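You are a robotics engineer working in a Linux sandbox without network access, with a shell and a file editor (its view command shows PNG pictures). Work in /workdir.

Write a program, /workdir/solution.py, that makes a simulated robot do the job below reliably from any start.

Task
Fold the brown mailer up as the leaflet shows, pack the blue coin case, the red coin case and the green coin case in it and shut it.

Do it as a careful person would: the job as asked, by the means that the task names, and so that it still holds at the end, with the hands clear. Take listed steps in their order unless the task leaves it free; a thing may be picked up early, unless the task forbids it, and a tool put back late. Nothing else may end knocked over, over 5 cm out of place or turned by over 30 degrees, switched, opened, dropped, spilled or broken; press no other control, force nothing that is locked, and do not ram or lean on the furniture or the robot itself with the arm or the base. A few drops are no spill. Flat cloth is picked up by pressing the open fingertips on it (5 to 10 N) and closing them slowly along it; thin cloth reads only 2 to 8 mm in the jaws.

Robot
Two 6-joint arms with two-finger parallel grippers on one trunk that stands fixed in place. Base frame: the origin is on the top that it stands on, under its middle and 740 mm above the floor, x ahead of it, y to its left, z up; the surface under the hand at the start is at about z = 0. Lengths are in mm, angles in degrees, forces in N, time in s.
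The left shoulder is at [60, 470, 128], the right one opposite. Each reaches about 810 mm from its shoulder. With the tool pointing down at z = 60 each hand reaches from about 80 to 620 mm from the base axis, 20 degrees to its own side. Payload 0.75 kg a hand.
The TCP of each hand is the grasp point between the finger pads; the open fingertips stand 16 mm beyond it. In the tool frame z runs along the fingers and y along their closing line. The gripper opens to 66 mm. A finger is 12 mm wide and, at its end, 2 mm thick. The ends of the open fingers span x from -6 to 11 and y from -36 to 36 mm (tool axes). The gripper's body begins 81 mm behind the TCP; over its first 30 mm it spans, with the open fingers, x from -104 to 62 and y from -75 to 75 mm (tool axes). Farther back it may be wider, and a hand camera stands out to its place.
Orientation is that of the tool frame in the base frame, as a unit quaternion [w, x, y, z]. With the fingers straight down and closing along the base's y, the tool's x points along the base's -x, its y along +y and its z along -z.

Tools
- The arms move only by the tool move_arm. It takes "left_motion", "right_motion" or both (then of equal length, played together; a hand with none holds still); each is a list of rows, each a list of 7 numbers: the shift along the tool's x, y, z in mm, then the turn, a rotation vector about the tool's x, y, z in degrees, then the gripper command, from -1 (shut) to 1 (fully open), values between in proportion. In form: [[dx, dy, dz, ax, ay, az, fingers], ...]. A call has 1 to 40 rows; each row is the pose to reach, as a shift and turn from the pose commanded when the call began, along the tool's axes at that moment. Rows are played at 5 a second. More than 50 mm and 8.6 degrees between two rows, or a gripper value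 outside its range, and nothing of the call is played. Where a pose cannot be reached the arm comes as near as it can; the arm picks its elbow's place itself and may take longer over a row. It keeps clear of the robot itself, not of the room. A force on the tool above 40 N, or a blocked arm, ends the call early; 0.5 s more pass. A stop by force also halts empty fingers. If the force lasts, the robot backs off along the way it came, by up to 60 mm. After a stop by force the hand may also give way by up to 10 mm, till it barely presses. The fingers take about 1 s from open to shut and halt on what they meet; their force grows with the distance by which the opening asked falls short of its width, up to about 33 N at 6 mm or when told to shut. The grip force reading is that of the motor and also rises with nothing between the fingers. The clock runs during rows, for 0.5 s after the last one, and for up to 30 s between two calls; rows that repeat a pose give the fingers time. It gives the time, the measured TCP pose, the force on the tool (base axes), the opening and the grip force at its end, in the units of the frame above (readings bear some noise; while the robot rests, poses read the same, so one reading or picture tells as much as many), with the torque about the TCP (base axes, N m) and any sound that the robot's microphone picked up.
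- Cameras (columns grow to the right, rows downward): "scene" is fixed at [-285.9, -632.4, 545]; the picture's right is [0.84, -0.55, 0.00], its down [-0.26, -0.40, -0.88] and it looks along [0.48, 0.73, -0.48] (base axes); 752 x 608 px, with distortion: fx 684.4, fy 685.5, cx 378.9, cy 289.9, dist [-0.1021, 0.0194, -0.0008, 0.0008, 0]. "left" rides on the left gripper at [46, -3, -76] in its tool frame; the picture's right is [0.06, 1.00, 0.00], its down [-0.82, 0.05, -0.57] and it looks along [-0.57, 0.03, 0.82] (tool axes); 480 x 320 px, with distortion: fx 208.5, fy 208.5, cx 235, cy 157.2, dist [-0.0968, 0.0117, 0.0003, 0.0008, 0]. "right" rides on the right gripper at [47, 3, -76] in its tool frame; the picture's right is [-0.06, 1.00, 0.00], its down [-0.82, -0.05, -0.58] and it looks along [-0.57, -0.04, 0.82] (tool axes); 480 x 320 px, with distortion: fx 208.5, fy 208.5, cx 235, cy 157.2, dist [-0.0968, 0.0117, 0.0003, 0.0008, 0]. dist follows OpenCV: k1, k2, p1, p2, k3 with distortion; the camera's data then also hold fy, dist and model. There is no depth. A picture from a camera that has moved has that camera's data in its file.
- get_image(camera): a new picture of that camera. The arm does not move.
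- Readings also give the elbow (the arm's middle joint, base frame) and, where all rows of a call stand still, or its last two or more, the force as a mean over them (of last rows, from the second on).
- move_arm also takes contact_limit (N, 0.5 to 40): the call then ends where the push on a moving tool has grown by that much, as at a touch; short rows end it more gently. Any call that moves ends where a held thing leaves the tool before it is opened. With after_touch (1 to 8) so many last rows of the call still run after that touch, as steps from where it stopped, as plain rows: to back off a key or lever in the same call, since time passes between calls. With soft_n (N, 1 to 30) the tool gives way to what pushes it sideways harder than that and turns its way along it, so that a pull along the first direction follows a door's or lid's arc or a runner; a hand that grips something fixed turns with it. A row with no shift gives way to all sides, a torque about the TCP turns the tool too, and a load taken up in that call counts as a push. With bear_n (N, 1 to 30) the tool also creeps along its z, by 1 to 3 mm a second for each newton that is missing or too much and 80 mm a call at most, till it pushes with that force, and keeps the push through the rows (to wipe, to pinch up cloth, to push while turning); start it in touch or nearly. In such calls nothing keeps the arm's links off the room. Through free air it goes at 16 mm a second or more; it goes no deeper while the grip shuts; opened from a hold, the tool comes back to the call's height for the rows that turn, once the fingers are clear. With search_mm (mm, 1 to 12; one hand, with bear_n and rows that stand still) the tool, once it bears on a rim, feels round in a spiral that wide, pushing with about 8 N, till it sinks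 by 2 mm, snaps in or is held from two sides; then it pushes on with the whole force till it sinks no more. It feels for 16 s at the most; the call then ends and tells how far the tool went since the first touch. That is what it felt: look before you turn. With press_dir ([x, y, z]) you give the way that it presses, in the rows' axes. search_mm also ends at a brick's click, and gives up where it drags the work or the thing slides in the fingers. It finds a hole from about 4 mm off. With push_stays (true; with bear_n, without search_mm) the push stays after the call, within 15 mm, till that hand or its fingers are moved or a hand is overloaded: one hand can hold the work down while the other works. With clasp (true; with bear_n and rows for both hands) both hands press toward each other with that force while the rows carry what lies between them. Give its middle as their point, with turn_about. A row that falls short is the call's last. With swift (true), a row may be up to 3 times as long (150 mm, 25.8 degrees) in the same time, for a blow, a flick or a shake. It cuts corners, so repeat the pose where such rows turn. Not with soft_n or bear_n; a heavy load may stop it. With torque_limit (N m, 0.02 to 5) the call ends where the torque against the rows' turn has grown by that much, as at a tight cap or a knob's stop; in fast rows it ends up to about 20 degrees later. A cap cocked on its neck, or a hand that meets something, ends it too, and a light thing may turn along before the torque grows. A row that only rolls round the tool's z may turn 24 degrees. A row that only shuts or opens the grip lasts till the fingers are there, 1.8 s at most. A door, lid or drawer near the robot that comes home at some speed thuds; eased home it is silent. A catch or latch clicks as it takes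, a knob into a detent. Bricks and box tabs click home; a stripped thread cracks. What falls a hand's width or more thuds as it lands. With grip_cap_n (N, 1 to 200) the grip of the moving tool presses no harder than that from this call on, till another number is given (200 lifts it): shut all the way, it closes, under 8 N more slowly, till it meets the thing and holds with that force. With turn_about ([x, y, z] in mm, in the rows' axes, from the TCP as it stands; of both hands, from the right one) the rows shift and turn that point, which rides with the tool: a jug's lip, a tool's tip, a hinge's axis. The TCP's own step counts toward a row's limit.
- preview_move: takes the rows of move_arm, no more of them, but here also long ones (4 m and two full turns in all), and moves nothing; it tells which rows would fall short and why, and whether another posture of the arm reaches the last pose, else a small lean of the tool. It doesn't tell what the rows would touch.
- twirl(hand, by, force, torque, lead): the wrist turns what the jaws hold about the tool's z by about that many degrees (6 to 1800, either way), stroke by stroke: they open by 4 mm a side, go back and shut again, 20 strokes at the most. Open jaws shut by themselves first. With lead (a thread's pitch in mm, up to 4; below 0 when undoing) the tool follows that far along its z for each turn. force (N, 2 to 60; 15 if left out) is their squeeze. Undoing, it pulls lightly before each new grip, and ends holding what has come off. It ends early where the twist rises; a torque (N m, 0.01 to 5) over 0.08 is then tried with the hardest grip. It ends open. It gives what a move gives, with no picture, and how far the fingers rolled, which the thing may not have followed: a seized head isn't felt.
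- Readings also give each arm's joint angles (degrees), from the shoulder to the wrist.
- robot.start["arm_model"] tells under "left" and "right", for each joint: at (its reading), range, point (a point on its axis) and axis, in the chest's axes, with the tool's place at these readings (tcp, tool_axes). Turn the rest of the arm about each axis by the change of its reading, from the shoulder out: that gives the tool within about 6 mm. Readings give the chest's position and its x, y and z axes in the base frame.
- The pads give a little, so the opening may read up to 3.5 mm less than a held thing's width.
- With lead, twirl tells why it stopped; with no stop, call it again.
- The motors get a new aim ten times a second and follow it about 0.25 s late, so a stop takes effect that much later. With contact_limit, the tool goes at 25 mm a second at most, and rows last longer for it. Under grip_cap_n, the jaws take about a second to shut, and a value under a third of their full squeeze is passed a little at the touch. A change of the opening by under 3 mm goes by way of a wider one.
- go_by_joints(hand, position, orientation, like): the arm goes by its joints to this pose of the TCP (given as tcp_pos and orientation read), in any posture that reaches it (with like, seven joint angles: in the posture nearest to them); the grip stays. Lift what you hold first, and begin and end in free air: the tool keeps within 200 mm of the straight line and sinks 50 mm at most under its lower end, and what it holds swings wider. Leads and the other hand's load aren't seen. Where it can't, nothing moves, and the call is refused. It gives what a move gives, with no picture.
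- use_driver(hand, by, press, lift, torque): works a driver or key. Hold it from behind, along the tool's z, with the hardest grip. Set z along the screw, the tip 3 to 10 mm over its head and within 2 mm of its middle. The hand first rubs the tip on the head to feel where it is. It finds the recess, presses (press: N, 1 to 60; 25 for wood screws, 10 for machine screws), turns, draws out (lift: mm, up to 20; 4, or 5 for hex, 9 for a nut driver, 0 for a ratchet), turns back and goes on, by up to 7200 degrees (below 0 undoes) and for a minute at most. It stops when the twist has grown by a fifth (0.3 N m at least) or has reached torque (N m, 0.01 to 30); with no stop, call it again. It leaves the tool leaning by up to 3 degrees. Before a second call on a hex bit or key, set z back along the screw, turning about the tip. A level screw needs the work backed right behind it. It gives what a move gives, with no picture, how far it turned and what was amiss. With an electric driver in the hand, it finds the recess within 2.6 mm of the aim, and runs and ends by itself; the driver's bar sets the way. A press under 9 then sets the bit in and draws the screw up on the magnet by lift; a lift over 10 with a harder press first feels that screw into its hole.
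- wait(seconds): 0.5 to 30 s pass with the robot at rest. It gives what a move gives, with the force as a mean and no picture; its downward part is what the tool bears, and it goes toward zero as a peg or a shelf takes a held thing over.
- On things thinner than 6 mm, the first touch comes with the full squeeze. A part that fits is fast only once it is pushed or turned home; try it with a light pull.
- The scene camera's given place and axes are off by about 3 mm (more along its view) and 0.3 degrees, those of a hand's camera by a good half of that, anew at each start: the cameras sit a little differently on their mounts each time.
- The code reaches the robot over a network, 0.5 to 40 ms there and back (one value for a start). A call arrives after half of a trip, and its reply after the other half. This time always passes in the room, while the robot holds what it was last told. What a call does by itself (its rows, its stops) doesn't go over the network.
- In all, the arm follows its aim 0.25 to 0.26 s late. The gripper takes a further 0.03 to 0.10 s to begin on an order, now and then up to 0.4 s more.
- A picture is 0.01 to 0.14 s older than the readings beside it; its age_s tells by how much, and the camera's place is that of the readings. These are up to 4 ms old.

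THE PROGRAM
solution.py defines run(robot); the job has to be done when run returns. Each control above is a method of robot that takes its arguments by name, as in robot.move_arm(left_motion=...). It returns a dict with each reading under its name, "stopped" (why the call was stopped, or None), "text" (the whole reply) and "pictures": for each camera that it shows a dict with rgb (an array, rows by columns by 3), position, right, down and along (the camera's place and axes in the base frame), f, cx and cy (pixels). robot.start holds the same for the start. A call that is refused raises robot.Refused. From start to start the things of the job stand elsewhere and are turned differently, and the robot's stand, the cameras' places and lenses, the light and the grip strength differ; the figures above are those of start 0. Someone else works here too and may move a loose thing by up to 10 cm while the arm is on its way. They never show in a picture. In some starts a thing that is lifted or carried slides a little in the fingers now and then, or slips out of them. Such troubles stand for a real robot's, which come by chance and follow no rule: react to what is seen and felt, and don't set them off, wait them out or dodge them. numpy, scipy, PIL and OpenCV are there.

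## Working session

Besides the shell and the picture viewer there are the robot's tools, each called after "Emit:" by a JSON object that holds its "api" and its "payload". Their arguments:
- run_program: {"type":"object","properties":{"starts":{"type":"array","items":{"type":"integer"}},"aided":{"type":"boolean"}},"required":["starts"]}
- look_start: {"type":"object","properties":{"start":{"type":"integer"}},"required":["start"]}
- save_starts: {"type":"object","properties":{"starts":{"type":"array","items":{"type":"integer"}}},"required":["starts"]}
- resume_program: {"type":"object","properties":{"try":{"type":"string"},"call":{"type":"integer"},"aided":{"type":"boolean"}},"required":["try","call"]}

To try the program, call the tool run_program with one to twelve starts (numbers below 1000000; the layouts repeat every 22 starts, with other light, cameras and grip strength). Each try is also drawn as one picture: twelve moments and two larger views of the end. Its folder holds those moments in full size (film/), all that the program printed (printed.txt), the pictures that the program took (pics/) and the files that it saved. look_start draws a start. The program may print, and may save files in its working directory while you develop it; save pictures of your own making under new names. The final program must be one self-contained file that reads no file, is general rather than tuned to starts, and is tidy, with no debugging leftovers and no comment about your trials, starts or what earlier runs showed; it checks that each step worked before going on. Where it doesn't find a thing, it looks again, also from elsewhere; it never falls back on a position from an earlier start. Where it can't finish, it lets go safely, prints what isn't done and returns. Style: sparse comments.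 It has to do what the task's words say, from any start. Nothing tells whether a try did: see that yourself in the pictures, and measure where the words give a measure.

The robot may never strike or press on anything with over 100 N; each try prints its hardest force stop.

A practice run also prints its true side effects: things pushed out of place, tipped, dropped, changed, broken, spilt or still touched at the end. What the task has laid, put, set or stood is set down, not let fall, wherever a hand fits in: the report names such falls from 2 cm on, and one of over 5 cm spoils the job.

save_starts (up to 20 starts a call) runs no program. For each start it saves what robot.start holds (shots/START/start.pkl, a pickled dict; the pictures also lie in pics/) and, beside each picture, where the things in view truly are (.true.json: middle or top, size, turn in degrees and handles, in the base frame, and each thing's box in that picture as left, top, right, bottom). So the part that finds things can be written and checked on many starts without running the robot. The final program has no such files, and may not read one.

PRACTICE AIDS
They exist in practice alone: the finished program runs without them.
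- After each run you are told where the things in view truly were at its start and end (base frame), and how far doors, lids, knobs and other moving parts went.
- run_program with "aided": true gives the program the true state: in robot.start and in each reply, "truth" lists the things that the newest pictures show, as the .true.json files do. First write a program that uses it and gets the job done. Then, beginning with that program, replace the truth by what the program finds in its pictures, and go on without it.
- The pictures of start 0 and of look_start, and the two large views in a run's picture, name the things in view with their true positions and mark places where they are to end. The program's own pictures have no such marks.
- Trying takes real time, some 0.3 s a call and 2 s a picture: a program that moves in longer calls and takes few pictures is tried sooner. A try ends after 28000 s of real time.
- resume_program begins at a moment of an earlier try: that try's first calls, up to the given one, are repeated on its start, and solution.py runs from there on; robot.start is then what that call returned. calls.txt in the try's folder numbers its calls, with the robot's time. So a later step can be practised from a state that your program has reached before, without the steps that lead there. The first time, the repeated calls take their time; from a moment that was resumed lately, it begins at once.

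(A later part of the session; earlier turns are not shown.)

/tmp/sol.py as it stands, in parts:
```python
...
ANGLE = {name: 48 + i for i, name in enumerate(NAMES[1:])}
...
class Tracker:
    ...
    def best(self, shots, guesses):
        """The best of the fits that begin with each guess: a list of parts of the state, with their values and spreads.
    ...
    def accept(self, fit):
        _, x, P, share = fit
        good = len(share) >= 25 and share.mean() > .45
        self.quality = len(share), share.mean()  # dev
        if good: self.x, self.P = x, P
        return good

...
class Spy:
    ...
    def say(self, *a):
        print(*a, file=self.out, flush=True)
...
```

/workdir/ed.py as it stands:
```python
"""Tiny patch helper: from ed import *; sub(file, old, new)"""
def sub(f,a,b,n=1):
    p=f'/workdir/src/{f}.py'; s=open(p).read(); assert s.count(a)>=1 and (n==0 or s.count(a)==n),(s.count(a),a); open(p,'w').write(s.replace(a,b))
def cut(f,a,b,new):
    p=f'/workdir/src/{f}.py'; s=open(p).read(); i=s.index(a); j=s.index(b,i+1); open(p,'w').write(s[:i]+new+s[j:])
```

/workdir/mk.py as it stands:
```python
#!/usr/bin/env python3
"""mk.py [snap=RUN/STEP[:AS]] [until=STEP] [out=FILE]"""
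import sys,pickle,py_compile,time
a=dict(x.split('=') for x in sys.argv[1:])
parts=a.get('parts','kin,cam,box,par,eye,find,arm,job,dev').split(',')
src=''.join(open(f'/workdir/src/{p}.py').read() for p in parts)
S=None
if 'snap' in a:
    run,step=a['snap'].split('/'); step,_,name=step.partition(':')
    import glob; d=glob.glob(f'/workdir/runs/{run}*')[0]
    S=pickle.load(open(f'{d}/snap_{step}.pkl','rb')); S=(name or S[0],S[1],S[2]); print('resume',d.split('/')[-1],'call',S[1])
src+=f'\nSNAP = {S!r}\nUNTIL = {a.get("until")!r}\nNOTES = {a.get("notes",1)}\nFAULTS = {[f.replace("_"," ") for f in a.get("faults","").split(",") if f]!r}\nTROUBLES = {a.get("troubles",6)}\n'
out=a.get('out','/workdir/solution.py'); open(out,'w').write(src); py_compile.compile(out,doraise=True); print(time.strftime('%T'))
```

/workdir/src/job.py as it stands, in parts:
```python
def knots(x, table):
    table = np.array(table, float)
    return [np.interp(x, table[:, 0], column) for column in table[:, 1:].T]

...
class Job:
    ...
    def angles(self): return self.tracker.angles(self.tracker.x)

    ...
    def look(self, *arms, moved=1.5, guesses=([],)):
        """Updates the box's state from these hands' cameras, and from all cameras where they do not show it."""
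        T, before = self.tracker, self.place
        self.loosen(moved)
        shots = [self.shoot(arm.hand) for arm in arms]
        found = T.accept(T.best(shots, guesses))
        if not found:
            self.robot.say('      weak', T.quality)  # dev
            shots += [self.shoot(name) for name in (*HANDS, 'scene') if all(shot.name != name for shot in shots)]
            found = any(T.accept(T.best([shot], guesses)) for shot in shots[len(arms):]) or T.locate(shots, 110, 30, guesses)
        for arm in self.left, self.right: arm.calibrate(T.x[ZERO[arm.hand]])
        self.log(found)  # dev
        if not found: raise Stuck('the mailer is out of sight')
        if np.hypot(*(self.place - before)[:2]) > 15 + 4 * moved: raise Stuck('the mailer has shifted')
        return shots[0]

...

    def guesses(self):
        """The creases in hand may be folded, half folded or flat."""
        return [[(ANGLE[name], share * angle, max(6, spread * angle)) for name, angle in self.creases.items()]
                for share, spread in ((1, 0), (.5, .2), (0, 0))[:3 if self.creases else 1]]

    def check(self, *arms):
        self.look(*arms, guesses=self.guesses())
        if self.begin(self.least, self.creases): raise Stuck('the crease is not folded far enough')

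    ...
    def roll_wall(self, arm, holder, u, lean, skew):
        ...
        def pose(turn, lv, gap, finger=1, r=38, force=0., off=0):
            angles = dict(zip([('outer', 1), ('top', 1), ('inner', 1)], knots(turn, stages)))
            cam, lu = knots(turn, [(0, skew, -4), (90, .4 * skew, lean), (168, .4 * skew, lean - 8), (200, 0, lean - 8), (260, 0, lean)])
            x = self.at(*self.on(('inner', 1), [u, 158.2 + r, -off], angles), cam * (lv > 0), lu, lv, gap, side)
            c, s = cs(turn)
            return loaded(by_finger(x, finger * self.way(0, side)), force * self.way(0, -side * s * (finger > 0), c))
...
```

Emit:
{"api": "resume_program", "payload": {"try": "053_start24", "call": 139, "aided": true}}

```text
start 24: the program ran to its end; ended at 350 s after 106 calls; force stops 0; side effects: none; picture: runs/059_start24/film.png
truly, at the start (base frame, mm): brown mailer middle [107.0, 254.0, 2.0], turned -64.0 degrees; blue coin case middle [60.0, -152.0, 12.0], turned -82.0 degrees; brown mailer inside top [111.0, 256.0, 3.0], turned -64.0 degrees; red coin case middle [145.0, -145.0, 12.0], turned -90.0 degrees; green coin case middle [230.0, -137.0, 12.0], turned -79.0 degrees; brown mailer right inner wall middle [188.0, 86.0, 2.0], turned to 0.0 degrees (shut 90.0, open 0.0); brown mailer right wall top middle [175.0, 115.0, 2.0], turned to 0.0 degrees (shut 90.0, open 0.0); brown mailer right outer wall middle [160.0, 144.0, 2.0], turned to -0.0 degrees (shut 90.0, open 0.0); brown mailer right back ear middle [232.0, 187.0, 2.0], turned to 0.0 degrees (shut 90.0, open 0.0); grey goods tray middle [145.0, -145.0, 6.0], turned -85.0 degrees; brown tray middle [460.0, -130.0, 15.0], turned -90.0 degrees; brown mailer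 right lid wing middle [303.0, 234.0, 2.0], turned to 0.0 degrees (shut 90.0, open 0.0); brown mailer lid middle [258.0, 327.0, 2.0], turned to -0.0 degrees (shut 90.0, open 0.0); brown mailer tuck flap middle [329.0, 362.0, 2.0], turned to -0.0 degrees (shut 90.0, open 0.0); red cloth middle [432.0, 230.0, 10.0], its own corners [[387.0, 423.0, 1.0], [374.0, 38.0, 1.0], [503.0, 37.0, 1.0], [478.0, 425.0, 2.0]], 41% lying open; brown mailer back wall middle [183.0, 291.0, 2.0], turned to -0.0 degrees (shut 90.0, open 0.0)
truly, at the end (base frame, mm): brown mailer middle [156.0, 186.0, 2.0], turned -40.0 degrees; blue coin case middle [60.0, -152.0, 12.0], turned -82.0 degrees; brown mailer inside top [158.0, 189.0, 3.0], turned -40.0 degrees; red coin case middle [145.0, -145.0, 12.0], turned -90.0 degrees; green coin case middle [230.0, -137.0, 12.0], turned -79.0 degrees; brown mailer tuck flap middle [191.0, 227.0, 192.0], turned to 1.2 degrees (shut 90.0, open 0.0); brown mailer left lid wing middle [115.0, 297.0, 114.0], turned to -0.0 degrees (shut 90.0, open 0.0); grey goods tray middle [145.0, -145.0, 6.0], turned -85.0 degrees; brown mailer lid middle [194.0, 231.0, 113.0], turned to 8.4 degrees (shut 90.0, open 0.0); brown mailer right inner wall middle [247.0, 109.0, 79.0], turned to 15.7 degrees (shut 90.0, open 0.0); brown mailer left front ear middle [30.0, 213.0, 29.0], turned to -0.7 degrees (shut 90.0, open 0.0); brown mailer right wall top middle [255.0, 101.0, 49.0], turned to 47.8 degrees (shut 90.0, open 0.0); brown mailer left back ear middle [110.0, 307.0, 29.0], turned to -11.6 degrees (shut 90.0, open 0.0); brown mailer right front ear middle [200.0, 101.0, 33.0], turned to 92.0 degrees (shut 90.0, open 0.0); brown mailer left wall top middle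 [38.0, 286.0, 2.0], turned to 1.1 degrees (shut 90.0, open 0.0); brown mailer left outer wall middle [62.0, 265.0, 2.0], turned to 0.3 degrees (shut 90.0, open 0.0)
truly, parts that move: brown mailer right inner wall turns from 90 (shut) to 0 (open) degrees: 0 at the start, 0 to 36.8 on the way, 15.7 at the end; brown mailer right wall top turns from 90 (shut) to 0 (open) degrees: 0 at the start, 0 to 92.4 on the way, 47.8 at the end; brown mailer right outer wall turns from 90 (shut) to 0 (open) degrees: -0 at the start, -0 to 90.5 on the way, 49.3 at the end; brown mailer right back ear turns from 90 (shut) to 0 (open) degrees: 0 at the start, 0 to 100.1 on the way, 100.1 at the end; brown mailer right lid wing turns from 90 (shut) to 0 (open) degrees: 0 at the start, 0 to 0 on the way, -0 at the end; brown mailer lid turns from 90 (shut) to 0 (open) degrees: -0 at the start, -0 to 8.6 on the way, 8.4 at the end; brown mailer tuck flap turns from 90 (shut) to 0 (open) degrees: -0 at the start, -0 to 1.2 on the way, 1.2 at the end; brown mailer back wall turns from 90 (shut) to 0 (open) degrees: -0 at the start, -0 to 84.5 on the way, 84.2 at the end
Letting go: injected at half down.
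Letting go: the right arm cannot reach [199. 119.  40.  47.  10. -35.].
Letting go: the right arm cannot reach [200. 121.  40.  47.  10. -35.].
Letting go: the right hand did not get hold.
GAVE UP right_wall
```

```bash
cd /workdir && cut -c1-240 runs/059_start24/notes.txt | grep -v "trouble " | tail -22; python3 - <<'EOF'
from ed import *
J='job'
sub(J,"""            cam, lu = knots(turn, [(0, skew, -4), (90, .4 * skew, lean), (168, .4 * skew, lean - 8), (200, 0, lean - 8), (260, 0, lean)])
""","""            cam, lu = np.interp(turn, [0, 90], [skew, .4 * skew]), np.interp(turn, [0, 90, 168, 200, 260], [-4, lean, lean - 8, lean - 8, lean])
""")
EOF
```

```text
[141] raise_flap<roll_wall<side_wall<right_wall [145 169 48] d[-3.3 -4.9 0.3] back=84 front=88 Lbe=-12 Rbe=85 q=134/0.62 
[146] raise_flap<roll_wall<side_wall<right_wall [145 172 49] d[-3.8 -6.5 0.8] Rfe=95!88 Rinner=5!2 Router=11 Rtop=6 q=127/0.46 
[149] raise_flap<roll_wall<side_wall<right_wall [145 173 49] d[-3.8 -4.9 0.8] lid=9 Rbe=89!86 Rfe=95!88 Router=86 q=191/0.64  34 19
[149] flap up [145 173 49] | l miss[1.7 0.9 0.5] F[7 7 9] g2.0 | r miss[-1.1 0.5 1 ] F[-10 -4 -1] g30.0
[151] rolled [145 173 49] d[-3.8 -4.9 0.8] Rbe=91 Rinner=12 Router=90 Rtop=69 | l miss[1.1 0.5 0.7] F[5 5 8] g2.0 | r miss[-1.4 -2.3 -2.3] F[-0 -1 -2] g27.5
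[153] astride [145 173 49] d[-3.8 -3.9 -0.2] Rbe=88 Rinner=10 Router=84 Rtop=78 | l miss[0.8 0.3 0.7] F[3 4 7] g2.0 | r miss[-1.1 -0.8 0.4] F[12 8 2] g64.3
[155] half down [145 173 49] d[-3.8 -3.9 -0.2] Rfe=94 Rinner=37 Router=89 Rtop=92 | l miss[0.8 0.1 0.7] F[4 4 6] g2.0 | r miss[-0.4 -0.2 3 ] F[-10 -4 2] g42.5
TROUBLE Stuck('injected at half down') right_wall:1273 side_wall:1251 roll_wall:1239 dev_note:1608
[168] find_box [147 173 49] d[-2 -4.1 0.3] front=80!89 Rfe=92!89 Rinner=15!45 Router=49!43 Rtop=48!29 q=202/0.59  25 10 11 11 -9 29 15 28 21 12 25 11 14 22 21
[173] hold_front<hold_for_right_side<right_wall [146 174 50] d[-2.5 -3.3 0.7] front=80!89 Rbe=85 Rfe=92!89 Rinner=15!45 Router=49!43 Rtop=48!29 q=111/0.60 
[179] hold_for_right_side<right_wall [147 175 50] d[-3.2 -4.2 0.7] front=88 Rinner=15!39 Rtop=48!27 q=85/0.59 
TROUBLE Stuck('the right arm cannot reach [199. 119.  40.  47.  10. -35.]') right_wall:1273 side_wall:1251 roll_wall:1225 follow:658 play:648 commands:629 solve:598
[193] find_box [149 176 50] d[-2.4 -2.7 1.1] front=80 lid=8!11 Rinner=15!48 Router=49!40 Rtop=48!30 q=198/0.67  30 13 -11 27 10 33 -12 13 26 -7 29 10 28 10 -12
[198] hold_front<hold_for_right_side<right_wall [147 176 50] d[-3.5 -3.3 1.1] lid=8!11 Rinner=15!48 Router=49!40 Rtop=48!30 q=115/0.68 
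[204] hold_for_right_side<right_wall [148 176 50] d[-3.5 -4 1.1] front=89 lid=8!11 Rinner=15!40 Rtop=48!26 q=85/0.61 
TROUBLE Stuck('the right arm cannot reach [200. 121.  40.  47.  10. -35.]') right_wall:1273 side_wall:1251 roll_wall:1225 follow:658 play:648 commands:629 solve:598
[218] find_box [150 178 50] d[-1.6 -3.1 1 ] back=83!80 front=80 lid=8!12 Rinner=15!103 Router=49!89 Rtop=48!83 q=182/0.66  29 12 -11 28 -15 31 13 31 -6 28 29 13 29 10 27
[223] hold_front<hold_for_right_side<right_wall [149 178 50] d[-2.8 -3.4 1.1] lid=8!11 Rinner=15!103 Router=49!89 Rtop=48!83 q=116/0.72 
      weak (100, np.float64(0.4414435224187388))
[231] hold_for_right_side<right_wall [150 179 50] d[-4 -5.3 1.2] front=88 lid=8!11 Rinner=15!103 Router=49!89 Rtop=48!83 q=46/0.72 
TROUBLE Stuck('the right hand did not get hold') right_wall:1273 side_wall:1256 pinch:839
GAVE UP right_wall
```

```bash
cd /workdir && python3 - <<'EOF'
from ed import *
J='job'
cut(J,"    def guesses(self):","    def check(self",'''    def guesses(self):
        """The creases in hand may be folded, sprung halfway back or flat."""
        if not self.creases: return [[]]
        halfway = {name: (.15 if name[0] == 'inner' else .5) * angle for name, angle in self.creases.items()}
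        return [[(ANGLE[name], angles.get(name, 0), spread) for name in self.creases] for angles, spread in ((self.creases, 6), (halfway, 16), ({}, 6))]

''')
EOF
./mk.py snap=053_start24/right_wall until=blue_coin_case faults=squeezed,half_down,back_ear_held,front_ear_held troubles=12
```

```text
resume 053_start24 call 139
05:40:04
```

Emit:
{"api": "resume_program", "payload": {"try": "053_start24", "call": 139, "aided": true}}

```text
start 24: the program ran to its end; ended at 497 s after 228 calls; force stops 0; side effects: sale mailer right side is still touched; sale mailer right inner is still touched; picture: runs/060_start24/film.png
truly, at the start (base frame, mm): brown mailer middle [107.0, 254.0, 2.0], turned -64.0 degrees; blue coin case middle [60.0, -152.0, 12.0], turned -82.0 degrees; brown mailer inside top [111.0, 256.0, 3.0], turned -64.0 degrees; red coin case middle [145.0, -145.0, 12.0], turned -90.0 degrees; green coin case middle [230.0, -137.0, 12.0], turned -79.0 degrees; brown mailer right inner wall middle [188.0, 86.0, 2.0], turned to 0.0 degrees (shut 90.0, open 0.0); brown mailer right wall top middle [175.0, 115.0, 2.0], turned to 0.0 degrees (shut 90.0, open 0.0); brown mailer right outer wall middle [160.0, 144.0, 2.0], turned to -0.0 degrees (shut 90.0, open 0.0); brown mailer right back ear middle [232.0, 187.0, 2.0], turned to 0.0 degrees (shut 90.0, open 0.0); grey goods tray middle [145.0, -145.0, 6.0], turned -85.0 degrees; brown tray middle [460.0, -130.0, 15.0], turned -90.0 degrees; brown mailer right lid wing middle [303.0, 234.0, 2.0], turned to 0.0 degrees (shut 90.0, open 0.0); brown mailer lid middle [258.0, 327.0, 2.0], turned to -0.0 degrees (shut 90.0, open 0.0); brown mailer tuck flap middle [329.0, 362.0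, 2.0], turned to -0.0 degrees (shut 90.0, open 0.0); red cloth middle [432.0, 230.0, 10.0], its own corners [[387.0, 423.0, 1.0], [374.0, 38.0, 1.0], [503.0, 37.0, 1.0], [478.0, 425.0, 2.0]], 41% lying open; brown mailer back wall middle [183.0, 291.0, 2.0], turned to -0.0 degrees (shut 90.0, open 0.0)
truly, at the end (base frame, mm): brown mailer middle [117.0, 157.0, 2.0], turned -26.0 degrees; blue coin case middle [60.0, -152.0, 12.0], turned -82.0 degrees; brown mailer inside top [119.0, 161.0, 3.0], turned -26.0 degrees; red coin case middle [145.0, -145.0, 12.0], turned -90.0 degrees; green coin case middle [230.0, -137.0, 12.0], turned -79.0 degrees; brown mailer right front ear middle [184.0, 89.0, 30.0], turned to 89.8 degrees (shut 90.0, open 0.0); brown mailer right inner wall middle [195.0, 119.0, 32.0], turned to 102.1 degrees (shut 90.0, open 0.0); brown mailer right outer wall middle [201.0, 116.0, 31.0], turned to 90.3 degrees (shut 90.0, open 0.0); brown mailer right wall top middle [198.0, 118.0, 60.0], turned to 78.2 degrees (shut 90.0, open 0.0); brown mailer right back ear middle [213.0, 148.0, 31.0], turned to 89.8 degrees (shut 90.0, open 0.0); brown mailer front wall middle [92.0, 106.0, 30.0], turned to 87.8 degrees (shut 90.0, open 0.0); brown mailer right lid wing middle [236.0, 164.0, 114.0], turned to -0.0 degrees (shut 90.0, open 0.0); brown mailer back wall middle [143.0, 209.0, 31.0], turned to 84.7 degrees (shut 90.0, open 0.0); brown mailer tuck flap middle [141.0, 206.0, 192.0], turned to 1.1 degrees (shut 90.0, open 0.0); brown mailer lid middle [143.0, 209.0, 113.0], turned to 8.0 degrees (shut 90.0, open 0.0); brown mailer left lid wing middle [51.0, 255.0, 114.0], turned to -0.5 degrees (shut 90.0, open 0.0)
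truly, parts that move: brown mailer right inner wall turns from 90 (shut) to 0 (open) degrees: 0 at the start, 0 to 118.9 on the way, 102.1 at the end; brown mailer right wall top turns from 90 (shut) to 0 (open) degrees: 0 at the start, 0 to 90.4 on the way, 78.2 at the end; brown mailer right outer wall turns from 90 (shut) to 0 (open) degrees: -0 at the start, -0 to 90.5 on the way, 90.3 at the end; brown mailer right back ear turns from 90 (shut) to 0 (open) degrees: 0 at the start, 0 to 115.2 on the way, 89.8 at the end; brown mailer right lid wing turns from 90 (shut) to 0 (open) degrees: 0 at the start, 0 to 0 on the way, -0 at the end; brown mailer lid turns from 90 (shut) to 0 (open) degrees: -0 at the start, -0 to 8.6 on the way, 8 at the end; brown mailer tuck flap turns from 90 (shut) to 0 (open) degrees: -0 at the start, -0 to 1.2 on the way, 1.1 at the end; brown mailer back wall turns from 90 (shut) to 0 (open) degrees: -0 at the start, -0 to 86.9 on the way, 84.7 at the end
Letting go: injected at half down.
Letting go: the right hand did not get hold.
Letting go: injected at squeezed.
Letting go: injected at back ear held.
Letting go: injected at front ear held.
```

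```bash
cd /workdir && cut -c1-240 runs/060_start24/notes.txt | grep -v "trouble " | tail -n +10
```

```text
[168] find_box [148 173 49] d[-2.5 -4.2 0.4] front=80!87 Rfe=93!88 Rinner=16!104 Router=49!95 Rtop=47!84 tuck=1!4 q=184/0.60  26 12 14 25 9 29 12 29 29 10 28 10 23 22 25
[173] hold_front<hold_for_right_side<right_wall [146 172 50] d[-4.2 -5 0.5] Rbe=85 Rfe=93!89 Rinner=16!104 Router=49!95 Rtop=47!84 tuck=1!4 q=115/0.71 
      weak (113, np.float64(0.35553371780516385))
[181] hold_for_right_side<right_wall [146 172 50] d[-4.1 -6 0.8] front=88 Rfe=93!89 Rinner=16!104 Router=49!95 Rtop=47!84 q=45/0.76 
TROUBLE Stuck('the right hand did not get hold') right_wall:1274 side_wall:1257 pinch:840
[197] find_box [148 174 50] d[-2.3 -5.4 -0 ] back=86!83 front=80!85 lid=8!11 Rfe=93!90 Rinner=17!0 Router=49!0 Rtop=47!0 q=175/0.62  27 10 15 10 10 31 13 31 13 11 32 11 26 17 8
[202] hold_front<hold_for_right_side<right_wall [146 174 50] d[-3.5 -4.7 0.5] lid=8!11 Rbe=85 Rfe=93!90 Rinner=17!0 Router=49!0 Rtop=47!0 q=111/0.74 
      weak (145, np.float64(0.31547459535801264))
[210] hold_for_right_side<right_wall [147 175 51] d[-3.2 -5.2 0.6] back=85 front=88 lid=8!11 Rfe=93!90 Rinner=16!0 Router=49!0 Rtop=47!0 q=45/0.73 
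      weak (105, np.float64(0.14779157986791233))
[214] raise_flap<roll_wall<side_wall<right_wall [147 175 51] d[-3 -6 0.7] Rinner=16!0 Router=49!0 Rtop=47!0 q=45/0.75 
      weak (85, np.float64(0.2726503821907348))
[221] raise_flap<roll_wall<side_wall<right_wall [147 175 51] d[-3.2 -5.2 0.6] Rfe=93!90 Rinner=16!3 Router=49!7 Rtop=47!4 q=45/0.75 
[224] raise_flap<roll_wall<side_wall<right_wall [145 176 50] d[-4.7 -4.3 0.2] Rfe=93!90 Rinner=16!5 Router=49!85 Rtop=47!5 | r miss[-1.7 1.9 4.5] F[-6 -2 -1] g30.7 q=205/0.56  21 22
[224] flap up [145 176 50] | l miss[0.1 -0.5 0.5] F[6 6 11] g1.7 | r miss[-1.7 1.9 4.5] F[-6 -2 -1] g30.7
[226] rolled [145 176 50] d[-4.7 -4.3 0.2] | l miss[-0.2 -0.9 0.5] F[5 5 11] g1.7 | r miss[-2.7 0 -2.4] F[12 4 -1] g28.3
[228] astride [145 176 50] d[-4.7 -3.3 0.2] Rinner=15 Router=40 Rtop=42 | l miss[-0.4 -1 0.7] F[4 5 10] g1.7 | r miss[-1.6 -0.6 -2.4] F[12 8 1] g64.3
[230] half down [145 176 50] d[-4.7 -3.3 0.2] Router=38 | l miss[-0.4 -1 0.7] F[3 4 10] g1.7 | r miss[0.2 -0.8 -1.6] F[-12 -6 -2] g42.3
[233] squeezed [145 176 50] d[-4.7 -3.3 0.2] Rfe=88 | l miss[-0.6 -1.2 0.7] F[5 5 13] g1.7 | r miss[0.4 -2.1 1.2] F[7 3 0] g3.6
TROUBLE Stuck('injected at squeezed') right_wall:1274 side_wall:1259 dev_note:1609
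[246] find_box [148 176 51] d[-2.1 -3.3 0.8] front=80!89 Rtop=41!39 q=198/0.65  29 12 22 -11 11 33 18 28 26 -11 27 12 14 28 -7
[251] hold_front<hold_for_right_side<right_wall [148 176 51] d[-2.3 -2.9 1.2] front=80!89 Rtop=41!38 q=114/0.57 
[257] hold_for_right_side<right_wall [148 177 52] d[-4.1 -4.7 0.6] front=88 Rinner=14!19 q=89/0.63 
[260] rolled [148 177 52] d[-4.1 -5.7 0.6] back=83 Rbe=90 Rfe=91 Rinner=25 Router=90 Rtop=78 | l miss[2.4 0.5 1.2] F[-3 -1 2] g1.9 | r miss[-0.1 -2.2 0.1] F[4 0 5] g52.1
[262] half down [148 177 52] d[-4.1 -6.7 0.6] Rinner=38 Rtop=90 | l miss[2.7 0.6 1.2] F[-3 -1 -0] g1.9 | r miss[-0 2.7 1.5] F[-12 -5 1] g41.9
[265] squeezed [148 177 52] d[-5.1 -6.7 0.6] Rinner=112 Rtop=68 | l miss[3.1 0.7 1.1] F[-2 -2 2] g1.9 | r miss[0.5 1.2 8.4] F[4 3 1] g9.7
   # 267 heard: click, click
[268] rocked [148 177 52] d[-5.1 -6.7 1.6] Rinner=100 Rtop=80 | l miss[3.3 0.7 1.1] F[-2 -1 1] g1.9 | r miss[1 2.2 6 ] F[-7 -6 10] g12.0
[272] check<side_wall<right_wall [148 178 51] d[-4.6 -5.6 1.3] q=77/0.58  11 0 0
== left_back_ear 272 369.2 279
[277] take_side<hold_for_left_side<left_back_ear [149 178 51] d[-4.5 -5.7 1.3] q=98/0.70 
[281] take_side<hold_for_left_side<left_back_ear [149 178 51] d[-5.2 -5.6 0.4] q=28/0.70 
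[286] ear<left_back_ear [114 153 63] d[-1.6 -5 0.1] q=49/0.53 
[289] back ear held [114 153 63] d[-8.6 -3 0.1] Lbe=156 | l miss[-2.6 -1 0.5] F[3 2 1] g0.0 | r miss[-2.1 -5.9 0.1] F[4 -2 6] g8.3
TROUBLE Stuck('injected at back ear held') left_back_ear:1182 ear:1143 dev_note:1609
[302] find_box [140 155 53] d[-1.8 -3 0.8] Lbe=89 q=167/0.69  31 7 28 24 5 29 6 26 -11 2 32 4 29 23 -10
== left_front_ear 303 413.6 351
[306] take_side<hold_for_left_side<left_front_ear [139 153 53] d[-3.4 -5.2 0.7] q=98/0.70 
[310] take_side<hold_for_left_side<left_front_ear [138 153 53] d[-4.1 -5.3 0.6] q=27/0.73 
[314] ear<left_front_ear [114 154 63] d[-4.6 -5.2 0.4] q=125/0.66 
[317] front ear held [114 154 63] d[-4.6 -5.2 0.4] Lfe=167 | l miss[0.4 0.7 -0.3] F[-5 0 -2] g0.0 | r miss[0.7 -1.2 -0.1] F[-1 -0 11] g8.5
TROUBLE Stuck('injected at front ear held') left_front_ear:1187 ear:1143 dev_note:1609
[330] find_box [121 138 68] d[-2.2 -4.4 0.8] Lfe=96 q=143/0.69  25 10 16 8 24 25 11 15 9 12 24 12 21 18 24
== left_wall 331 457.2 442
[334] take_side<hold_for_left_side<left_wall [120 137 68] d[-3.2 -5.4 1 ] q=104/0.71 
[338] take_side<hold_for_left_side<left_wall [119 137 68] d[-2.9 -6 1 ] q=35/0.75 
[342] raise_flap<roll_wall<side_wall<left_wall [113 155 64] d[-3.5 -3.8 1.1] Rinner=102!99 Rtop=78 q=162/0.64 
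[347] raise_flap<roll_wall<side_wall<left_wall [113 153 64] d[-3.6 -3.2 0.4] Linner=3 Louter=8 Ltop=4 Rinner=102!99 q=171/0.65 
[350] raise_flap<roll_wall<side_wall<left_wall [114 152 64] d[-2.9 -4.7 0.3] Linner=6 Louter=85 Ltop=7 Rinner=102!99 Rtop=78!81 q=167/0.67  34 17
[350] flap up [114 152 64] | l miss[0.9 0.1 1.6] F[2 1 -3] g30.6 | r miss[-0.8 -0.4 0 ] F[-8 -1 8] g8.4
[352] rolled [114 152 64] d[-2.9 -4.7 0.3] Lbe=92 Linner=12 Louter=91 Ltop=69 | l miss[-0.7 0.5 -0.6] F[6 3 2] g28.9 | r miss[-0.7 -0.3 0 ] F[-8 -1 8] g8.4
[354] astride [114 152 64] d[-2.9 -4.7 0.3] Lbe=88 Linner=9 Louter=83 Ltop=80 | l miss[-0.6 -1.9 0.7] F[-7 -3 0] g64.1 | r miss[-0.6 -0.2 0 ] F[-7 -2 10] g8.4
[356] half down [114 152 64] d[-2.9 -4.7 0.3] Lfe=92 Linner=42 Louter=88 Ltop=91 | l miss[-0.3 -1.1 1.5] F[-7 -3 1] g42.1 | r miss[-0.6 -0.2 0 ] F[-7 -2 9] g8.4
[359] squeezed [114 152 64] d[-2.9 -4.7 0.3] Lfe=90 Linner=107 Louter=90 Ltop=73 | l miss[-2.7 -1.4 4.7] F[-2 -2 19] g9.7 | r miss[-0.4 -0.2 0.2] F[-5 -2 9] g8.4
   # 361 heard: click, click
[362] rocked [114 152 64] d[-2.9 -4.7 0.3] Linner=100 Ltop=80 | l miss[-2.3 -1.5 1.6] F[3 4 9] g12.5 | r miss[-0.4 -0.2 0.2] F[-5 -1 8] g8.4
[366] check<side_wall<left_wall [114 153 64] d[-2.8 -4 0.5] Rinner=102!99 Rtop=78!81 q=74/0.75  19 4 7
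== blue_coin_case 367 497.1 552
```

```bash
cd /workdir && python3 - <<'EOF'
from ed import *
J='job'
sub(J,"""        found = T.accept(T.best(shots, guesses))
        if not found:
            self.robot.say('      weak', T.quality)  # dev
""","""        found = T.accept(T.best(shots, guesses)) or T.accept(T.best(shots, [*guesses, *self.guesses()]))
        if not found:
            self.robot.say('      weak', T.quality)  # dev
""")
EOF
./mk.py notes=0 && python3 fake.py start=17 lim=-30 | tail -3
```

```text
05:50:58
== end 276 494.00000000000034
```

Emit:
{"api": "run_program", "payload": {"starts": [44,47,49,50,55,56,57,58,59,61,62,63], "aided": true}}

```text
start 44: the program ran to its end; ended at 526 s after 344 calls; force stops 0; side effects: none; picture: runs/061_start44/film.png
truly, at the start (base frame, mm): brown mailer middle [119.0, 211.0, 2.0], turned -69.0 degrees; blue coin case middle [59.0, -206.0, 12.0], turned -114.0 degrees; brown mailer inside top [123.0, 212.0, 3.0], turned -69.0 degrees; red coin case middle [135.0, -245.0, 12.0], turned -122.0 degrees; green coin case middle [211.0, -283.0, 12.0], turned -111.0 degrees; red cloth middle [431.0, 130.0, 10.0], its own corners [[387.0, 323.0, 1.0], [374.0, -62.0, 1.0], [503.0, -63.0, 1.0], [478.0, 325.0, 2.0]], 41% lying open; brown mailer right lid wing middle [313.0, 176.0, 2.0], turned to -0.0 degrees (shut 90.0, open 0.0); brown tray middle [460.0, -230.0, 15.0], turned -90.0 degrees; brown mailer right back ear middle [238.0, 135.0, 2.0], turned to -0.0 degrees (shut 90.0, open 0.0); brown mailer right inner wall middle [187.0, 37.0, 2.0], turned to 0.0 degrees (shut 90.0, open 0.0); brown mailer right wall top middle [176.0, 67.0, 2.0], turned to 0.0 degrees (shut 90.0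, open 0.0); brown mailer right outer wall middle [164.0, 97.0, 2.0], turned to -0.0 degrees (shut 90.0, open 0.0); brown mailer lid middle [275.0, 272.0, 2.0], turned to 0.3 degrees (shut 90.0, open 0.0); grey goods tray middle [135.0, -245.0, 6.0], turned -117.0 degrees; brown mailer tuck flap middle [349.0, 301.0, 3.0], turned to 0.0 degrees (shut 90.0, open 0.0); brown mailer back wall middle [198.0, 242.0, 2.0], turned to 0.1 degrees (shut 90.0, open 0.0)
truly, at the end (base frame, mm): brown mailer back wall middle [249.0, 104.0, 31.0], turned to 89.5 degrees (shut 90.0, open 0.0); brown mailer lid middle [199.0, 121.0, 60.0], turned to 89.7 degrees (shut 90.0, open 0.0); brown mailer tuck flap middle [147.0, 138.0, 36.0], turned to 89.2 degrees (shut 90.0, open 0.0); brown mailer front wall middle [142.0, 140.0, 30.0], turned to 86.1 degrees (shut 90.0, open 0.0); brown mailer right lid wing middle [172.0, 47.0, 39.0], turned to 99.5 degrees (shut 90.0, open 0.0); brown mailer right wall top middle [168.0, 36.0, 60.0], turned to 80.1 degrees (shut 90.0, open 0.0); brown mailer right inner wall middle [169.0, 40.0, 32.0], turned to 99.1 degrees (shut 90.0, open 0.0); brown mailer right outer wall middle [167.0, 33.0, 31.0], turned to 89.6 degrees (shut 90.0, open 0.0); brown mailer left wall top middle [225.0, 207.0, 60.0], turned to 80.7 degrees (shut 90.0, open 0.0); brown mailer right front ear middle [137.0, 47.0, 31.0], turned to 89.5 degrees (shut 90.0, open 0.0); brown mailer left inner wall middle [224.0, 203.0, 32.0], turned to 98.5 degrees (shut 90.0, open 0.0); brown mailer left outer wall middle [226.0, 210.0, 31.0], turned to 89.6 degrees (shut 90.0, open 0.0); red cloth middle [443.0, 133.0, 9.0], its own corners [[418.0, 329.0, 1.0], [367.0, -42.0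, 1.0], [502.0, -62.0, 1.0], [515.0, 317.0, 2.0]], 43% lying open; leaflet middle [628.0, 140.0, 133.0], turned -90.0 degrees; brown tray middle [460.0, -230.0, 15.0], turned -90.0 degrees; grey goods tray middle [135.0, -245.0, 6.0], turned -117.0 degrees
truly, parts that move: brown mailer right lid wing turns from 90 (shut) to 0 (open) degrees: -0 at the start, -0 to 171.7 on the way, 99.5 at the end; brown mailer right back ear turns from 90 (shut) to 0 (open) degrees: -0 at the start, -27.5 to 156 on the way, 89.5 at the end; brown mailer right inner wall turns from 90 (shut) to 0 (open) degrees: 0 at the start, 0 to 119.3 on the way, 99.1 at the end; brown mailer right wall top turns from 90 (shut) to 0 (open) degrees: 0 at the start, 0 to 90 on the way, 80.1 at the end; brown mailer right outer wall turns from 90 (shut) to 0 (open) degrees: -0 at the start, -0.1 to 90.5 on the way, 89.6 at the end; brown mailer lid turns from 90 (shut) to 0 (open) degrees: 0.3 at the start, -0.1 to 89.7 on the way, 89.7 at the end; brown mailer tuck flap turns from 90 (shut) to 0 (open) degrees: 0 at the start, 0 to 111.9 on the way, 89.2 at the end; brown mailer back wall turns from 90 (shut) to 0 (open) degrees: 0.1 at the start, -0.1 to 147.7 on the way, 89.5 at the end

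start 47: the program ran to its end; ended at 536 s after 360 calls; force stops 0; side effects: none; picture: runs/061_start47/film.png
truly, at the start (base frame, mm): brown mailer middle [123.0, 155.0, 2.0], turned -79.0 degrees; blue coin case middle [20.0, -146.0, 12.0], turned -98.0 degrees; red coin case middle [104.0, -162.0, 12.0], turned -106.0 degrees; green coin case middle [187.0, -178.0, 12.0], turned -95.0 degrees; brown mailer right lid wing middle [308.0, 87.0, 2.0], turned to -0.0 degrees (shut 90.0, open 0.0); red cloth middle [430.0, 131.0, 10.0], its own corners [[372.0, 320.0, 1.0], [375.0, -61.0, 1.0], [502.0, -63.0, 1.0], [478.0, 325.0, 2.0]], 42% lying open; brown mailer lid middle [287.0, 188.0, 2.0], turned to 0.6 degrees (shut 90.0, open 0.0); brown mailer tuck flap middle [364.0, 204.0, 3.0], turned to 0.2 degrees (shut 90.0, open 0.0); brown tray middle [460.0, -230.0, 15.0], turned -90.0 degrees; brown mailer right back ear middle [227.0, 59.0, 2.0], turned to 0.0 degrees (shut 90.0, open 0.0); brown mailer back wall middle [206.0, 172.0, 2.0], turned to -0.0 degrees (shut 90.0, open 0.0); brown mailer left lid wing middle [267.0, 289.0, 2.0], turned to -0.0 degrees (shut 90.0, open 0.0); brown mailer right outer wall middle [147.0, 35.0, 2.0], turned to 0.2 degrees (shut 90.0, open 0.0); brown mailer right wall top middle [153.0, 3.0, 2.0], turned to -0.0 degrees (shut 90.0, open 0.0); brown mailer left back ear middle [181.0, 283.0, 2.0], turned to 0.0 degrees (shut 90.0, open 0.0); brown mailer right inner wall middle [160.0, -28.0, 2.0], turned to -0.0 degrees (shut 90.0, open 0.0)
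truly, at the end (base frame, mm): brown mailer middle [197.0, 122.0, 2.0], turned -109.0 degrees; brown mailer back wall middle [251.0, 104.0, 31.0], turned to 88.2 degrees (shut 90.0, open 0.0); brown mailer lid middle [200.0, 121.0, 58.0], turned to 93.1 degrees (shut 90.0, open 0.0); brown mailer right back ear middle [199.0, 26.0, 30.0], turned to 89.5 degrees (shut 90.0, open 0.0); brown mailer tuck flap middle [148.0, 138.0, 31.0], turned to 86.0 degrees (shut 90.0, open 0.0); brown mailer front wall middle [143.0, 140.0, 30.0], turned to 87.3 degrees (shut 90.0, open 0.0); brown mailer right lid wing middle [175.0, 46.0, 37.0], turned to 99.1 degrees (shut 90.0, open 0.0); brown mailer right wall top middle [168.0, 36.0, 60.0], turned to 78.5 degrees (shut 90.0, open 0.0); brown mailer right inner wall middle [170.0, 40.0, 32.0], turned to 100.6 degrees (shut 90.0, open 0.0); brown mailer left wall top middle [226.0, 207.0, 60.0], turned to 79.7 degrees (shut 90.0, open 0.0); brown mailer right outer wall middle [167.0, 33.0, 31.0], turned to 89.6 degrees (shut 90.0, open 0.0); brown mailer right front ear middle [138.0, 47.0, 30.0], turned to 89.5 degrees (shut 90.0, open 0.0); brown mailer left inner wall middle [225.0, 203.0, 32.0], turned to 99.5 degrees (shut 90.0, open 0.0); brown mailer left outer wall middle [227.0, 210.0, 31.0], turned to 89.6 degrees (shut 90.0, open 0.0); red cloth middle [435.0, 136.0, 8.0], its own corners [[425.0, 335.0, 3.0], [413.0, -5.0, 1.0], [471.0, -74.0, 1.0], [499.0, 311.0, 3.0]], 44% lying open; grey goods tray middle [104.0, -162.0, 6.0], turned -101.0 degrees
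truly, parts that move: brown mailer right lid wing turns from 90 (shut) to 0 (open) degrees: -0 at the start, -0 to 171.3 on the way, 99.1 at the end; brown mailer lid turns from 90 (shut) to 0 (open) degrees: 0.6 at the start, -0.1 to 93.2 on the way, 93.1 at the end; brown mailer tuck flap turns from 90 (shut) to 0 (open) degrees: 0.2 at the start, -1.4 to 108.6 on the way, 86 at the end; brown mailer right back ear turns from 90 (shut) to 0 (open) degrees: 0 at the start, -27.8 to 154.1 on the way, 89.5 at the end; brown mailer back wall turns from 90 (shut) to 0 (open) degrees: -0 at the start, -0 to 148 on the way, 88.2 at the end; brown mailer left lid wing turns from 90 (shut) to 0 (open) degrees: -0 at the start, -0 to 172 on the way, 99.6 at the end; brown mailer right outer wall turns from 90 (shut) to 0 (open) degrees: 0.2 at the start, -0.4 to 90.6 on the way, 89.6 at the end; brown mailer right wall top turns from 90 (shut) to 0 (open) degrees: -0 at the start, -0 to 88.5 on the way, 78.5 at the end

start 49: the program ran to its end; ended at 415 s after 289 calls; force stops 0; side effects: coin cloth was pushed out of place; picture: runs/061_start49/film.png
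truly, at the start (base frame, mm): brown mailer middle [126.0, 250.0, 2.0], turned -86.0 degrees; blue coin case middle [68.0, -147.0, 12.0], turned -85.0 degrees; brown mailer inside top [130.0, 250.0, 3.0], turned -86.0 degrees; red coin case middle [153.0, -144.0, 12.0], turned -93.0 degrees; green coin case middle [238.0, -141.0, 12.0], turned -82.0 degrees; brown mailer right back ear middle [217.0, 142.0, 2.0], turned to -0.0 degrees (shut 90.0, open 0.0); brown mailer right lid wing middle [301.0, 159.0, 2.0], turned to -0.0 degrees (shut 90.0, open 0.0); brown mailer right inner wall middle [139.0, 64.0, 2.0], turned to -0.0 degrees (shut 90.0, open 0.0); brown mailer right wall top middle [137.0, 95.0, 2.0], turned to -0.0 degrees (shut 90.0, open 0.0); brown mailer tuck flap middle [372.0, 268.0, 3.0], turned to 0.1 degrees (shut 90.0, open 0.0); brown mailer right outer wall middle [135.0, 128.0, 2.0], turned to 0.0 degrees (shut 90.0, open 0.0); full nickel tube middle [415.0, 462.0, 42.0], turned 90.0 degrees; grey goods tray middle [153.0, -144.0, 6.0], turned -88.0 degrees; brown mailer lid middle [293.0, 262.0, 2.0], turned to 0.3 degrees (shut 90.0, open 0.0); brown mailer left lid wing middle [286.0, 365.0, 2.0], turned to -0.0 degrees (shut 90.0, open 0.0); red cloth middle [432.0, 180.0, 10.0], its own corners [[387.0, 373.0, 1.0], [374.0, -13.0, 1.0], [503.0, -13.0, 1.0], [478.0, 375.0, 2.0]], 41% lying open
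truly, at the end (base frame, mm): brown mailer middle [151.0, 179.0, 2.0], turned -43.0 degrees; blue coin case middle [68.0, -147.0, 12.0], turned -85.0 degrees; brown mailer inside top [154.0, 182.0, 3.0], turned -43.0 degrees; red coin case middle [153.0, -144.0, 12.0], turned -93.0 degrees; green coin case middle [238.0, -141.0, 12.0], turned -82.0 degrees; brown mailer left lid wing middle [123.0, 301.0, 113.0], turned to -0.0 degrees (shut 90.0, open 0.0); brown mailer tuck flap middle [202.0, 235.0, 191.0], turned to 1.3 degrees (shut 90.0, open 0.0); grey goods tray middle [153.0, -144.0, 6.0], turned -88.0 degrees; brown mailer right front ear middle [193.0, 57.0, 29.0], turned to -8.4 degrees (shut 90.0, open 0.0); brown mailer lid middle [199.0, 231.0, 112.0], turned to 8.2 degrees (shut 90.0, open 0.0); brown mailer right inner wall middle [288.0, 53.0, 2.0], turned to -0.0 degrees (shut 90.0, open 0.0); brown mailer left front ear middle [25.0, 211.0, 29.0], turned to -8.4 degrees (shut 90.0, open 0.0); brown mailer left back ear middle [112.0, 305.0, 28.0], turned to -12.2 degrees (shut 90.0, open 0.0); brown mailer left wall top middle [37.0, 284.0, 2.0], turned to 0.1 degrees (shut 90.0, open 0.0); brown mailer left outer wall middle [61.0, 262.0, 2.0], turned to 0.2 degrees (shut 90.0, open 0.0); brown mailer left inner wall middle [13.0, 305.0, 2.0], turned to -0.1 degrees (shut 90.0, open 0.0)
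truly, parts that move: brown mailer right back ear turns from 90 (shut) to 0 (open) degrees: -0 at the start, -28.7 to 156.7 on the way, 87.1 at the end; brown mailer right lid wing turns from 90 (shut) to 0 (open) degrees: -0 at the start, -0 to -0 on the way, 0 at the end; brown mailer right inner wall turns from 90 (shut) to 0 (open) degrees: -0 at the start, -0.1 to -0 on the way, -0 at the end; brown mailer right wall top turns from 90 (shut) to 0 (open) degrees: -0 at the start, -0.1 to 1 on the way, 0.3 at the end; brown mailer tuck flap turns from 90 (shut) to 0 (open) degrees: 0.1 at the start, -1.2 to 3.1 on the way, 1.3 at the end; brown mailer right outer wall turns from 90 (shut) to 0 (open) degrees: 0 at the start, -0.5 to 2.7 on the way, -0 at the end; brown mailer lid turns from 90 (shut) to 0 (open) degrees: 0.3 at the start, 0.2 to 20.5 on the way, 8.2 at the end; brown mailer left lid wing turns from 90 (shut) to 0 (open) degrees: -0 at the start, -0 to -0 on the way, -0 at the end
Letting go: the right hand did not get hold.
Letting go: the right hand did not get hold.
Letting go: the right hand did not get hold.
Letting go: the right hand did not get hold.
GAVE UP upright_back_wall

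start 50: the program ran to its end; ended at 392 s after 283 calls; force stops 4, the hardest at 46 N; side effects: none; picture: runs/061_start50/film.png
truly, at the start (base frame, mm): brown mailer middle [57.0, 178.0, 2.0], turned -75.0 degrees; blue coin case middle [63.0, -183.0, 12.0], turned -89.0 degrees; red coin case middle [148.0, -186.0, 12.0], turned -97.0 degrees; green coin case middle [233.0, -189.0, 12.0], turned -86.0 degrees; red cloth middle [432.0, 130.0, 10.0], its own corners [[387.0, 323.0, 1.0], [374.0, -62.0, 1.0], [503.0, -63.0, 1.0], [478.0, 325.0, 2.0]], 41% lying open; brown mailer right lid wing middle [246.0, 122.0, 2.0], turned to 0.0 degrees (shut 90.0, open 0.0); brown mailer tuck flap middle [295.0, 243.0, 2.0], turned to -0.0 degrees (shut 90.0, open 0.0); brown mailer lid middle [219.0, 222.0, 2.0], turned to -0.0 degrees (shut 90.0, open 0.0); brown mailer right back ear middle [167.0, 90.0, 2.0], turned to 0.0 degrees (shut 90.0, open 0.0); brown tray middle [460.0, -230.0, 15.0], turned -90.0 degrees; grey goods tray middle [148.0, -186.0, 6.0], turned -92.0 degrees; leaflet middle [622.0, 152.0, 133.0], turned -94.0 degrees; brown mailer back wall middle [139.0, 200.0, 2.0], turned to -0.0 degrees (shut 90.0, open 0.0); brown mailer right wall top middle [98.0, 29.0, 2.0], turned to 0.0 degrees (shut 90.0, open 0.0); brown mailer right outer wall middle [89.0, 60.0, 2.0], turned to -0.0 degrees (shut 90.0, open 0.0); brown mailer right inner wall middle [106.0, -2.0, 2.0], turned to 0.0 degrees (shut 90.0, open 0.0)
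truly, at the end (base frame, mm): brown mailer middle [145.0, 128.0, 2.0], turned -30.0 degrees; blue coin case middle [91.0, -195.0, 12.0], turned -92.0 degrees; brown mailer inside top [147.0, 132.0, 3.0], turned -30.0 degrees; red coin case middle [149.0, -185.0, 12.0], turned -98.0 degrees; green coin case middle [233.0, -189.0, 12.0], turned -86.0 degrees; brown mailer left lid wing middle [84.0, 229.0, 114.0], turned to -0.1 degrees (shut 90.0, open 0.0); brown mailer tuck flap middle [171.0, 173.0, 192.0], turned to 1.1 degrees (shut 90.0, open 0.0); grey goods tray middle [148.0, -186.0, 6.0], turned -92.0 degrees; brown mailer lid middle [174.0, 178.0, 113.0], turned to 8.8 degrees (shut 90.0, open 0.0); brown mailer right wall top middle [224.0, 83.0, 60.0], turned to 78.1 degrees (shut 90.0, open 0.0); brown mailer left wall top middle [67.0, 173.0, 60.0], turned to 79.7 degrees (shut 90.0, open 0.0); brown mailer right outer wall middle [227.0, 82.0, 31.0], turned to 89.6 degrees (shut 90.0, open 0.0); brown mailer right inner wall middle [221.0, 85.0, 32.0], turned to 101.1 degrees (shut 90.0, open 0.0); brown mailer right lid wing middle [264.0, 127.0, 114.0], turned to -0.0 degrees (shut 90.0, open 0.0); brown mailer left outer wall middle [64.0, 174.0, 31.0], turned to 89.6 degrees (shut 90.0, open 0.0); brown mailer left inner wall middle [70.0, 171.0, 32.0], turned to 99.5 degrees (shut 90.0, open 0.0)
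truly, parts that move: brown mailer right lid wing turns from 90 (shut) to 0 (open) degrees: 0 at the start, 0 to 0.2 on the way, -0 at the end; brown mailer tuck flap turns from 90 (shut) to 0 (open) degrees: -0 at the start, -0 to 3.2 on the way, 1.1 at the end; brown mailer lid turns from 90 (shut) to 0 (open) degrees: -0 at the start, -0.1 to 22.8 on the way, 8.8 at the end; brown mailer right back ear turns from 90 (shut) to 0 (open) degrees: 0 at the start, -26.8 to 150.1 on the way, 89.5 at the end; brown mailer back wall turns from 90 (shut) to 0 (open) degrees: -0 at the start, -0 to 147.4 on the way, 84.7 at the end; brown mailer right wall top turns from 90 (shut) to 0 (open) degrees: 0 at the start, 0 to 90.8 on the way, 78.1 at the end; brown mailer right outer wall turns from 90 (shut) to 0 (open) degrees: -0 at the start, -1.2 to 90.5 on the way, 89.6 at the end; brown mailer right inner wall turns from 90 (shut) to 0 (open) degrees: 0 at the start, 0 to 118.4 on the way, 101.1 at the end
Letting go: stopped in row 6 (right hand): the force on the tool passed its limit at 46 N (the readings are from after the stop); the commanded pose is now the measured one.
Letting go: stopped in row 6 (right hand): the force on the tool passed its limit at 43 N (the readings are from after the stop); the commanded pose is now the measured one.
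Letting go: stopped in row 6 (right hand): the force on the tool passed its limit at 42 N (the readings are from after the stop); the commanded pose is now the measured one.
Letting go: stopped in row 6 (right hand): the force on the tool passed its limit at 43 N (the readings are from after the stop); the commanded pose is now the measured one.
GAVE UP blue_coin_case

start 55: the program ran to its end; ended at 514 s after 336 calls; force stops 0; side effects: none; picture: runs/061_start55/film.png
truly, at the start (base frame, mm): brown mailer middle [106.0, 201.0, 2.0], turned -98.0 degrees; blue coin case middle [196.0, -172.0, 12.0], turned 132.0 degrees; brown mailer inside top [110.0, 200.0, 3.0], turned -98.0 degrees; red coin case middle [129.0, -225.0, 12.0], turned 124.0 degrees; green coin case middle [63.0, -278.0, 12.0], turned 135.0 degrees; brown mailer right lid wing middle [259.0, 76.0, 2.0], turned to 0.0 degrees (shut 90.0, open 0.0); red cloth middle [432.0, 130.0, 10.0], its own corners [[387.0, 323.0, 1.0], [374.0, -63.0, 1.0], [503.0, -63.0, 1.0], [478.0, 325.0, 2.0]], 41% lying open; brown mailer tuck flap middle [351.0, 168.0, 2.0], turned to -0.0 degrees (shut 90.0, open 0.0); brown mailer lid middle [272.0, 178.0, 2.0], turned to -0.0 degrees (shut 90.0, open 0.0); brown mailer right back ear middle [173.0, 76.0, 2.0], turned to 0.0 degrees (shut 90.0, open 0.0); brown mailer back wall middle [190.0, 189.0, 2.0], turned to -0.0 degrees (shut 90.0, open 0.0); brown mailer left lid wing middle [287.0, 281.0, 2.0], turned to 0.0 degrees (shut 90.0, open 0.0); brown tray middle [460.0, -230.0, 15.0], turned -90.0 degrees; leaflet middle [623.0, 136.0, 133.0], turned -86.0 degrees; brown mailer right outer wall middle [90.0, 79.0, 2.0],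 turned to -0.0 degrees (shut 90.0, open 0.0); brown mailer right wall top middle [85.0, 47.0, 2.0], turned to 0.0 degrees (shut 90.0, open 0.0)
truly, at the end (base frame, mm): brown mailer middle [203.0, 130.0, 2.0], turned -108.0 degrees; brown mailer back wall middle [256.0, 112.0, 31.0], turned to 88.3 degrees (shut 90.0, open 0.0); brown mailer lid middle [206.0, 129.0, 58.0], turned to 92.8 degrees (shut 90.0, open 0.0); brown mailer tuck flap middle [154.0, 146.0, 32.0], turned to 86.3 degrees (shut 90.0, open 0.0); brown mailer front wall middle [149.0, 148.0, 30.0], turned to 87.4 degrees (shut 90.0, open 0.0); brown mailer right lid wing middle [181.0, 54.0, 37.0], turned to 98.5 degrees (shut 90.0, open 0.0); brown mailer right wall top middle [175.0, 44.0, 60.0], turned to 78.6 degrees (shut 90.0, open 0.0); brown mailer right inner wall middle [176.0, 48.0, 32.0], turned to 100.5 degrees (shut 90.0, open 0.0); brown mailer right outer wall middle [174.0, 41.0, 31.0], turned to 89.6 degrees (shut 90.0, open 0.0); brown mailer left wall top middle [231.0, 216.0, 60.0], turned to 80.7 degrees (shut 90.0, open 0.0); brown mailer right front ear middle [144.0, 54.0, 30.0], turned to 89.5 degrees (shut 90.0, open 0.0); brown mailer left inner wall middle [230.0, 212.0, 32.0], turned to 98.5 degrees (shut 90.0, open 0.0); brown mailer left outer wall middle [232.0, 219.0, 31.0], turned to 89.6 degrees (shut 90.0, open 0.0); red cloth middle [442.0, 129.0, 10.0], its own corners [[356.0, 279.0, 1.0], [367.0, -50.0, 1.0], [502.0, -64.0, 1.0], [482.0, 325.0, 2.0]], 38% lying open; leaflet middle [623.0, 136.0, 133.0], turned -86.0 degrees; brown tray middle [460.0, -230.0, 15.0], turned -90.0 degrees
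truly, parts that move: brown mailer right lid wing turns from 90 (shut) to 0 (open) degrees: 0 at the start, 0 to 170.2 on the way, 98.5 at the end; brown mailer tuck flap turns from 90 (shut) to 0 (open) degrees: -0 at the start, -0.3 to 110.3 on the way, 86.3 at the end; brown mailer lid turns from 90 (shut) to 0 (open) degrees: -0 at the start, -0 to 92.8 on the way, 92.8 at the end; brown mailer right back ear turns from 90 (shut) to 0 (open) degrees: 0 at the start, -27.9 to 154.5 on the way, 89.5 at the end; brown mailer back wall turns from 90 (shut) to 0 (open) degrees: -0 at the start, -0 to 148.1 on the way, 88.3 at the end; brown mailer left lid wing turns from 90 (shut) to 0 (open) degrees: 0 at the start, 0 to 171 on the way, 98.9 at the end; brown mailer right outer wall turns from 90 (shut) to 0 (open) degrees: -0 at the start, -0.7 to 90.6 on the way, 89.6 at the end; brown mailer right wall top turns from 90 (shut) to 0 (open) degrees: 0 at the start, 0 to 90.8 on the way, 78.6 at the end

start 56: the program ran to its end; ended at 540 s after 362 calls; force stops 0; side effects: none; picture: runs/061_start56/film.png
truly, at the start (base frame, mm): brown mailer middle [90.0, 258.0, 2.0], turned -64.0 degrees; blue coin case middle [56.0, -153.0, 12.0], turned -89.0 degrees; red coin case middle [141.0, -157.0, 12.0], turned -97.0 degrees; green coin case middle [226.0, -160.0, 12.0], turned -86.0 degrees; brown mailer right inner wall middle [172.0, 90.0, 2.0], turned to 0.0 degrees (shut 90.0, open 0.0); brown mailer right wall top middle [158.0, 118.0, 2.0], turned to 0.0 degrees (shut 90.0, open 0.0); brown mailer right outer wall middle [144.0, 147.0, 2.0], turned to -0.0 degrees (shut 90.0, open 0.0); brown mailer right back ear middle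 [215.0, 191.0, 2.0], turned to 0.0 degrees (shut 90.0, open 0.0); grey goods tray middle [141.0, -157.0, 6.0], turned -92.0 degrees; brown tray middle [460.0, -130.0, 15.0], turned -90.0 degrees; full nickel tube middle [415.0, 512.0, 42.0], turned 90.0 degrees; brown mailer right lid wing middle [287.0, 238.0, 2.0], turned to 0.0 degrees (shut 90.0, open 0.0); brown mailer tuck flap middle [312.0, 366.0, 2.0], turned to -0.0 degrees (shut 90.0, open 0.0); white push cap middle [350.0, 512.0, 7.0], turned 90.0 degrees; full nickel tube middle [415.0, 575.0, 42.0], turned 90.0 degrees; red cloth middle [432.0, 230.0, 10.0], its own corners [[387.0, 423.0, 1.0], [374.0, 37.0, 1.0], [503.0, 37.0, 1.0], [478.0, 425.0, 2.0]], 41% lying open
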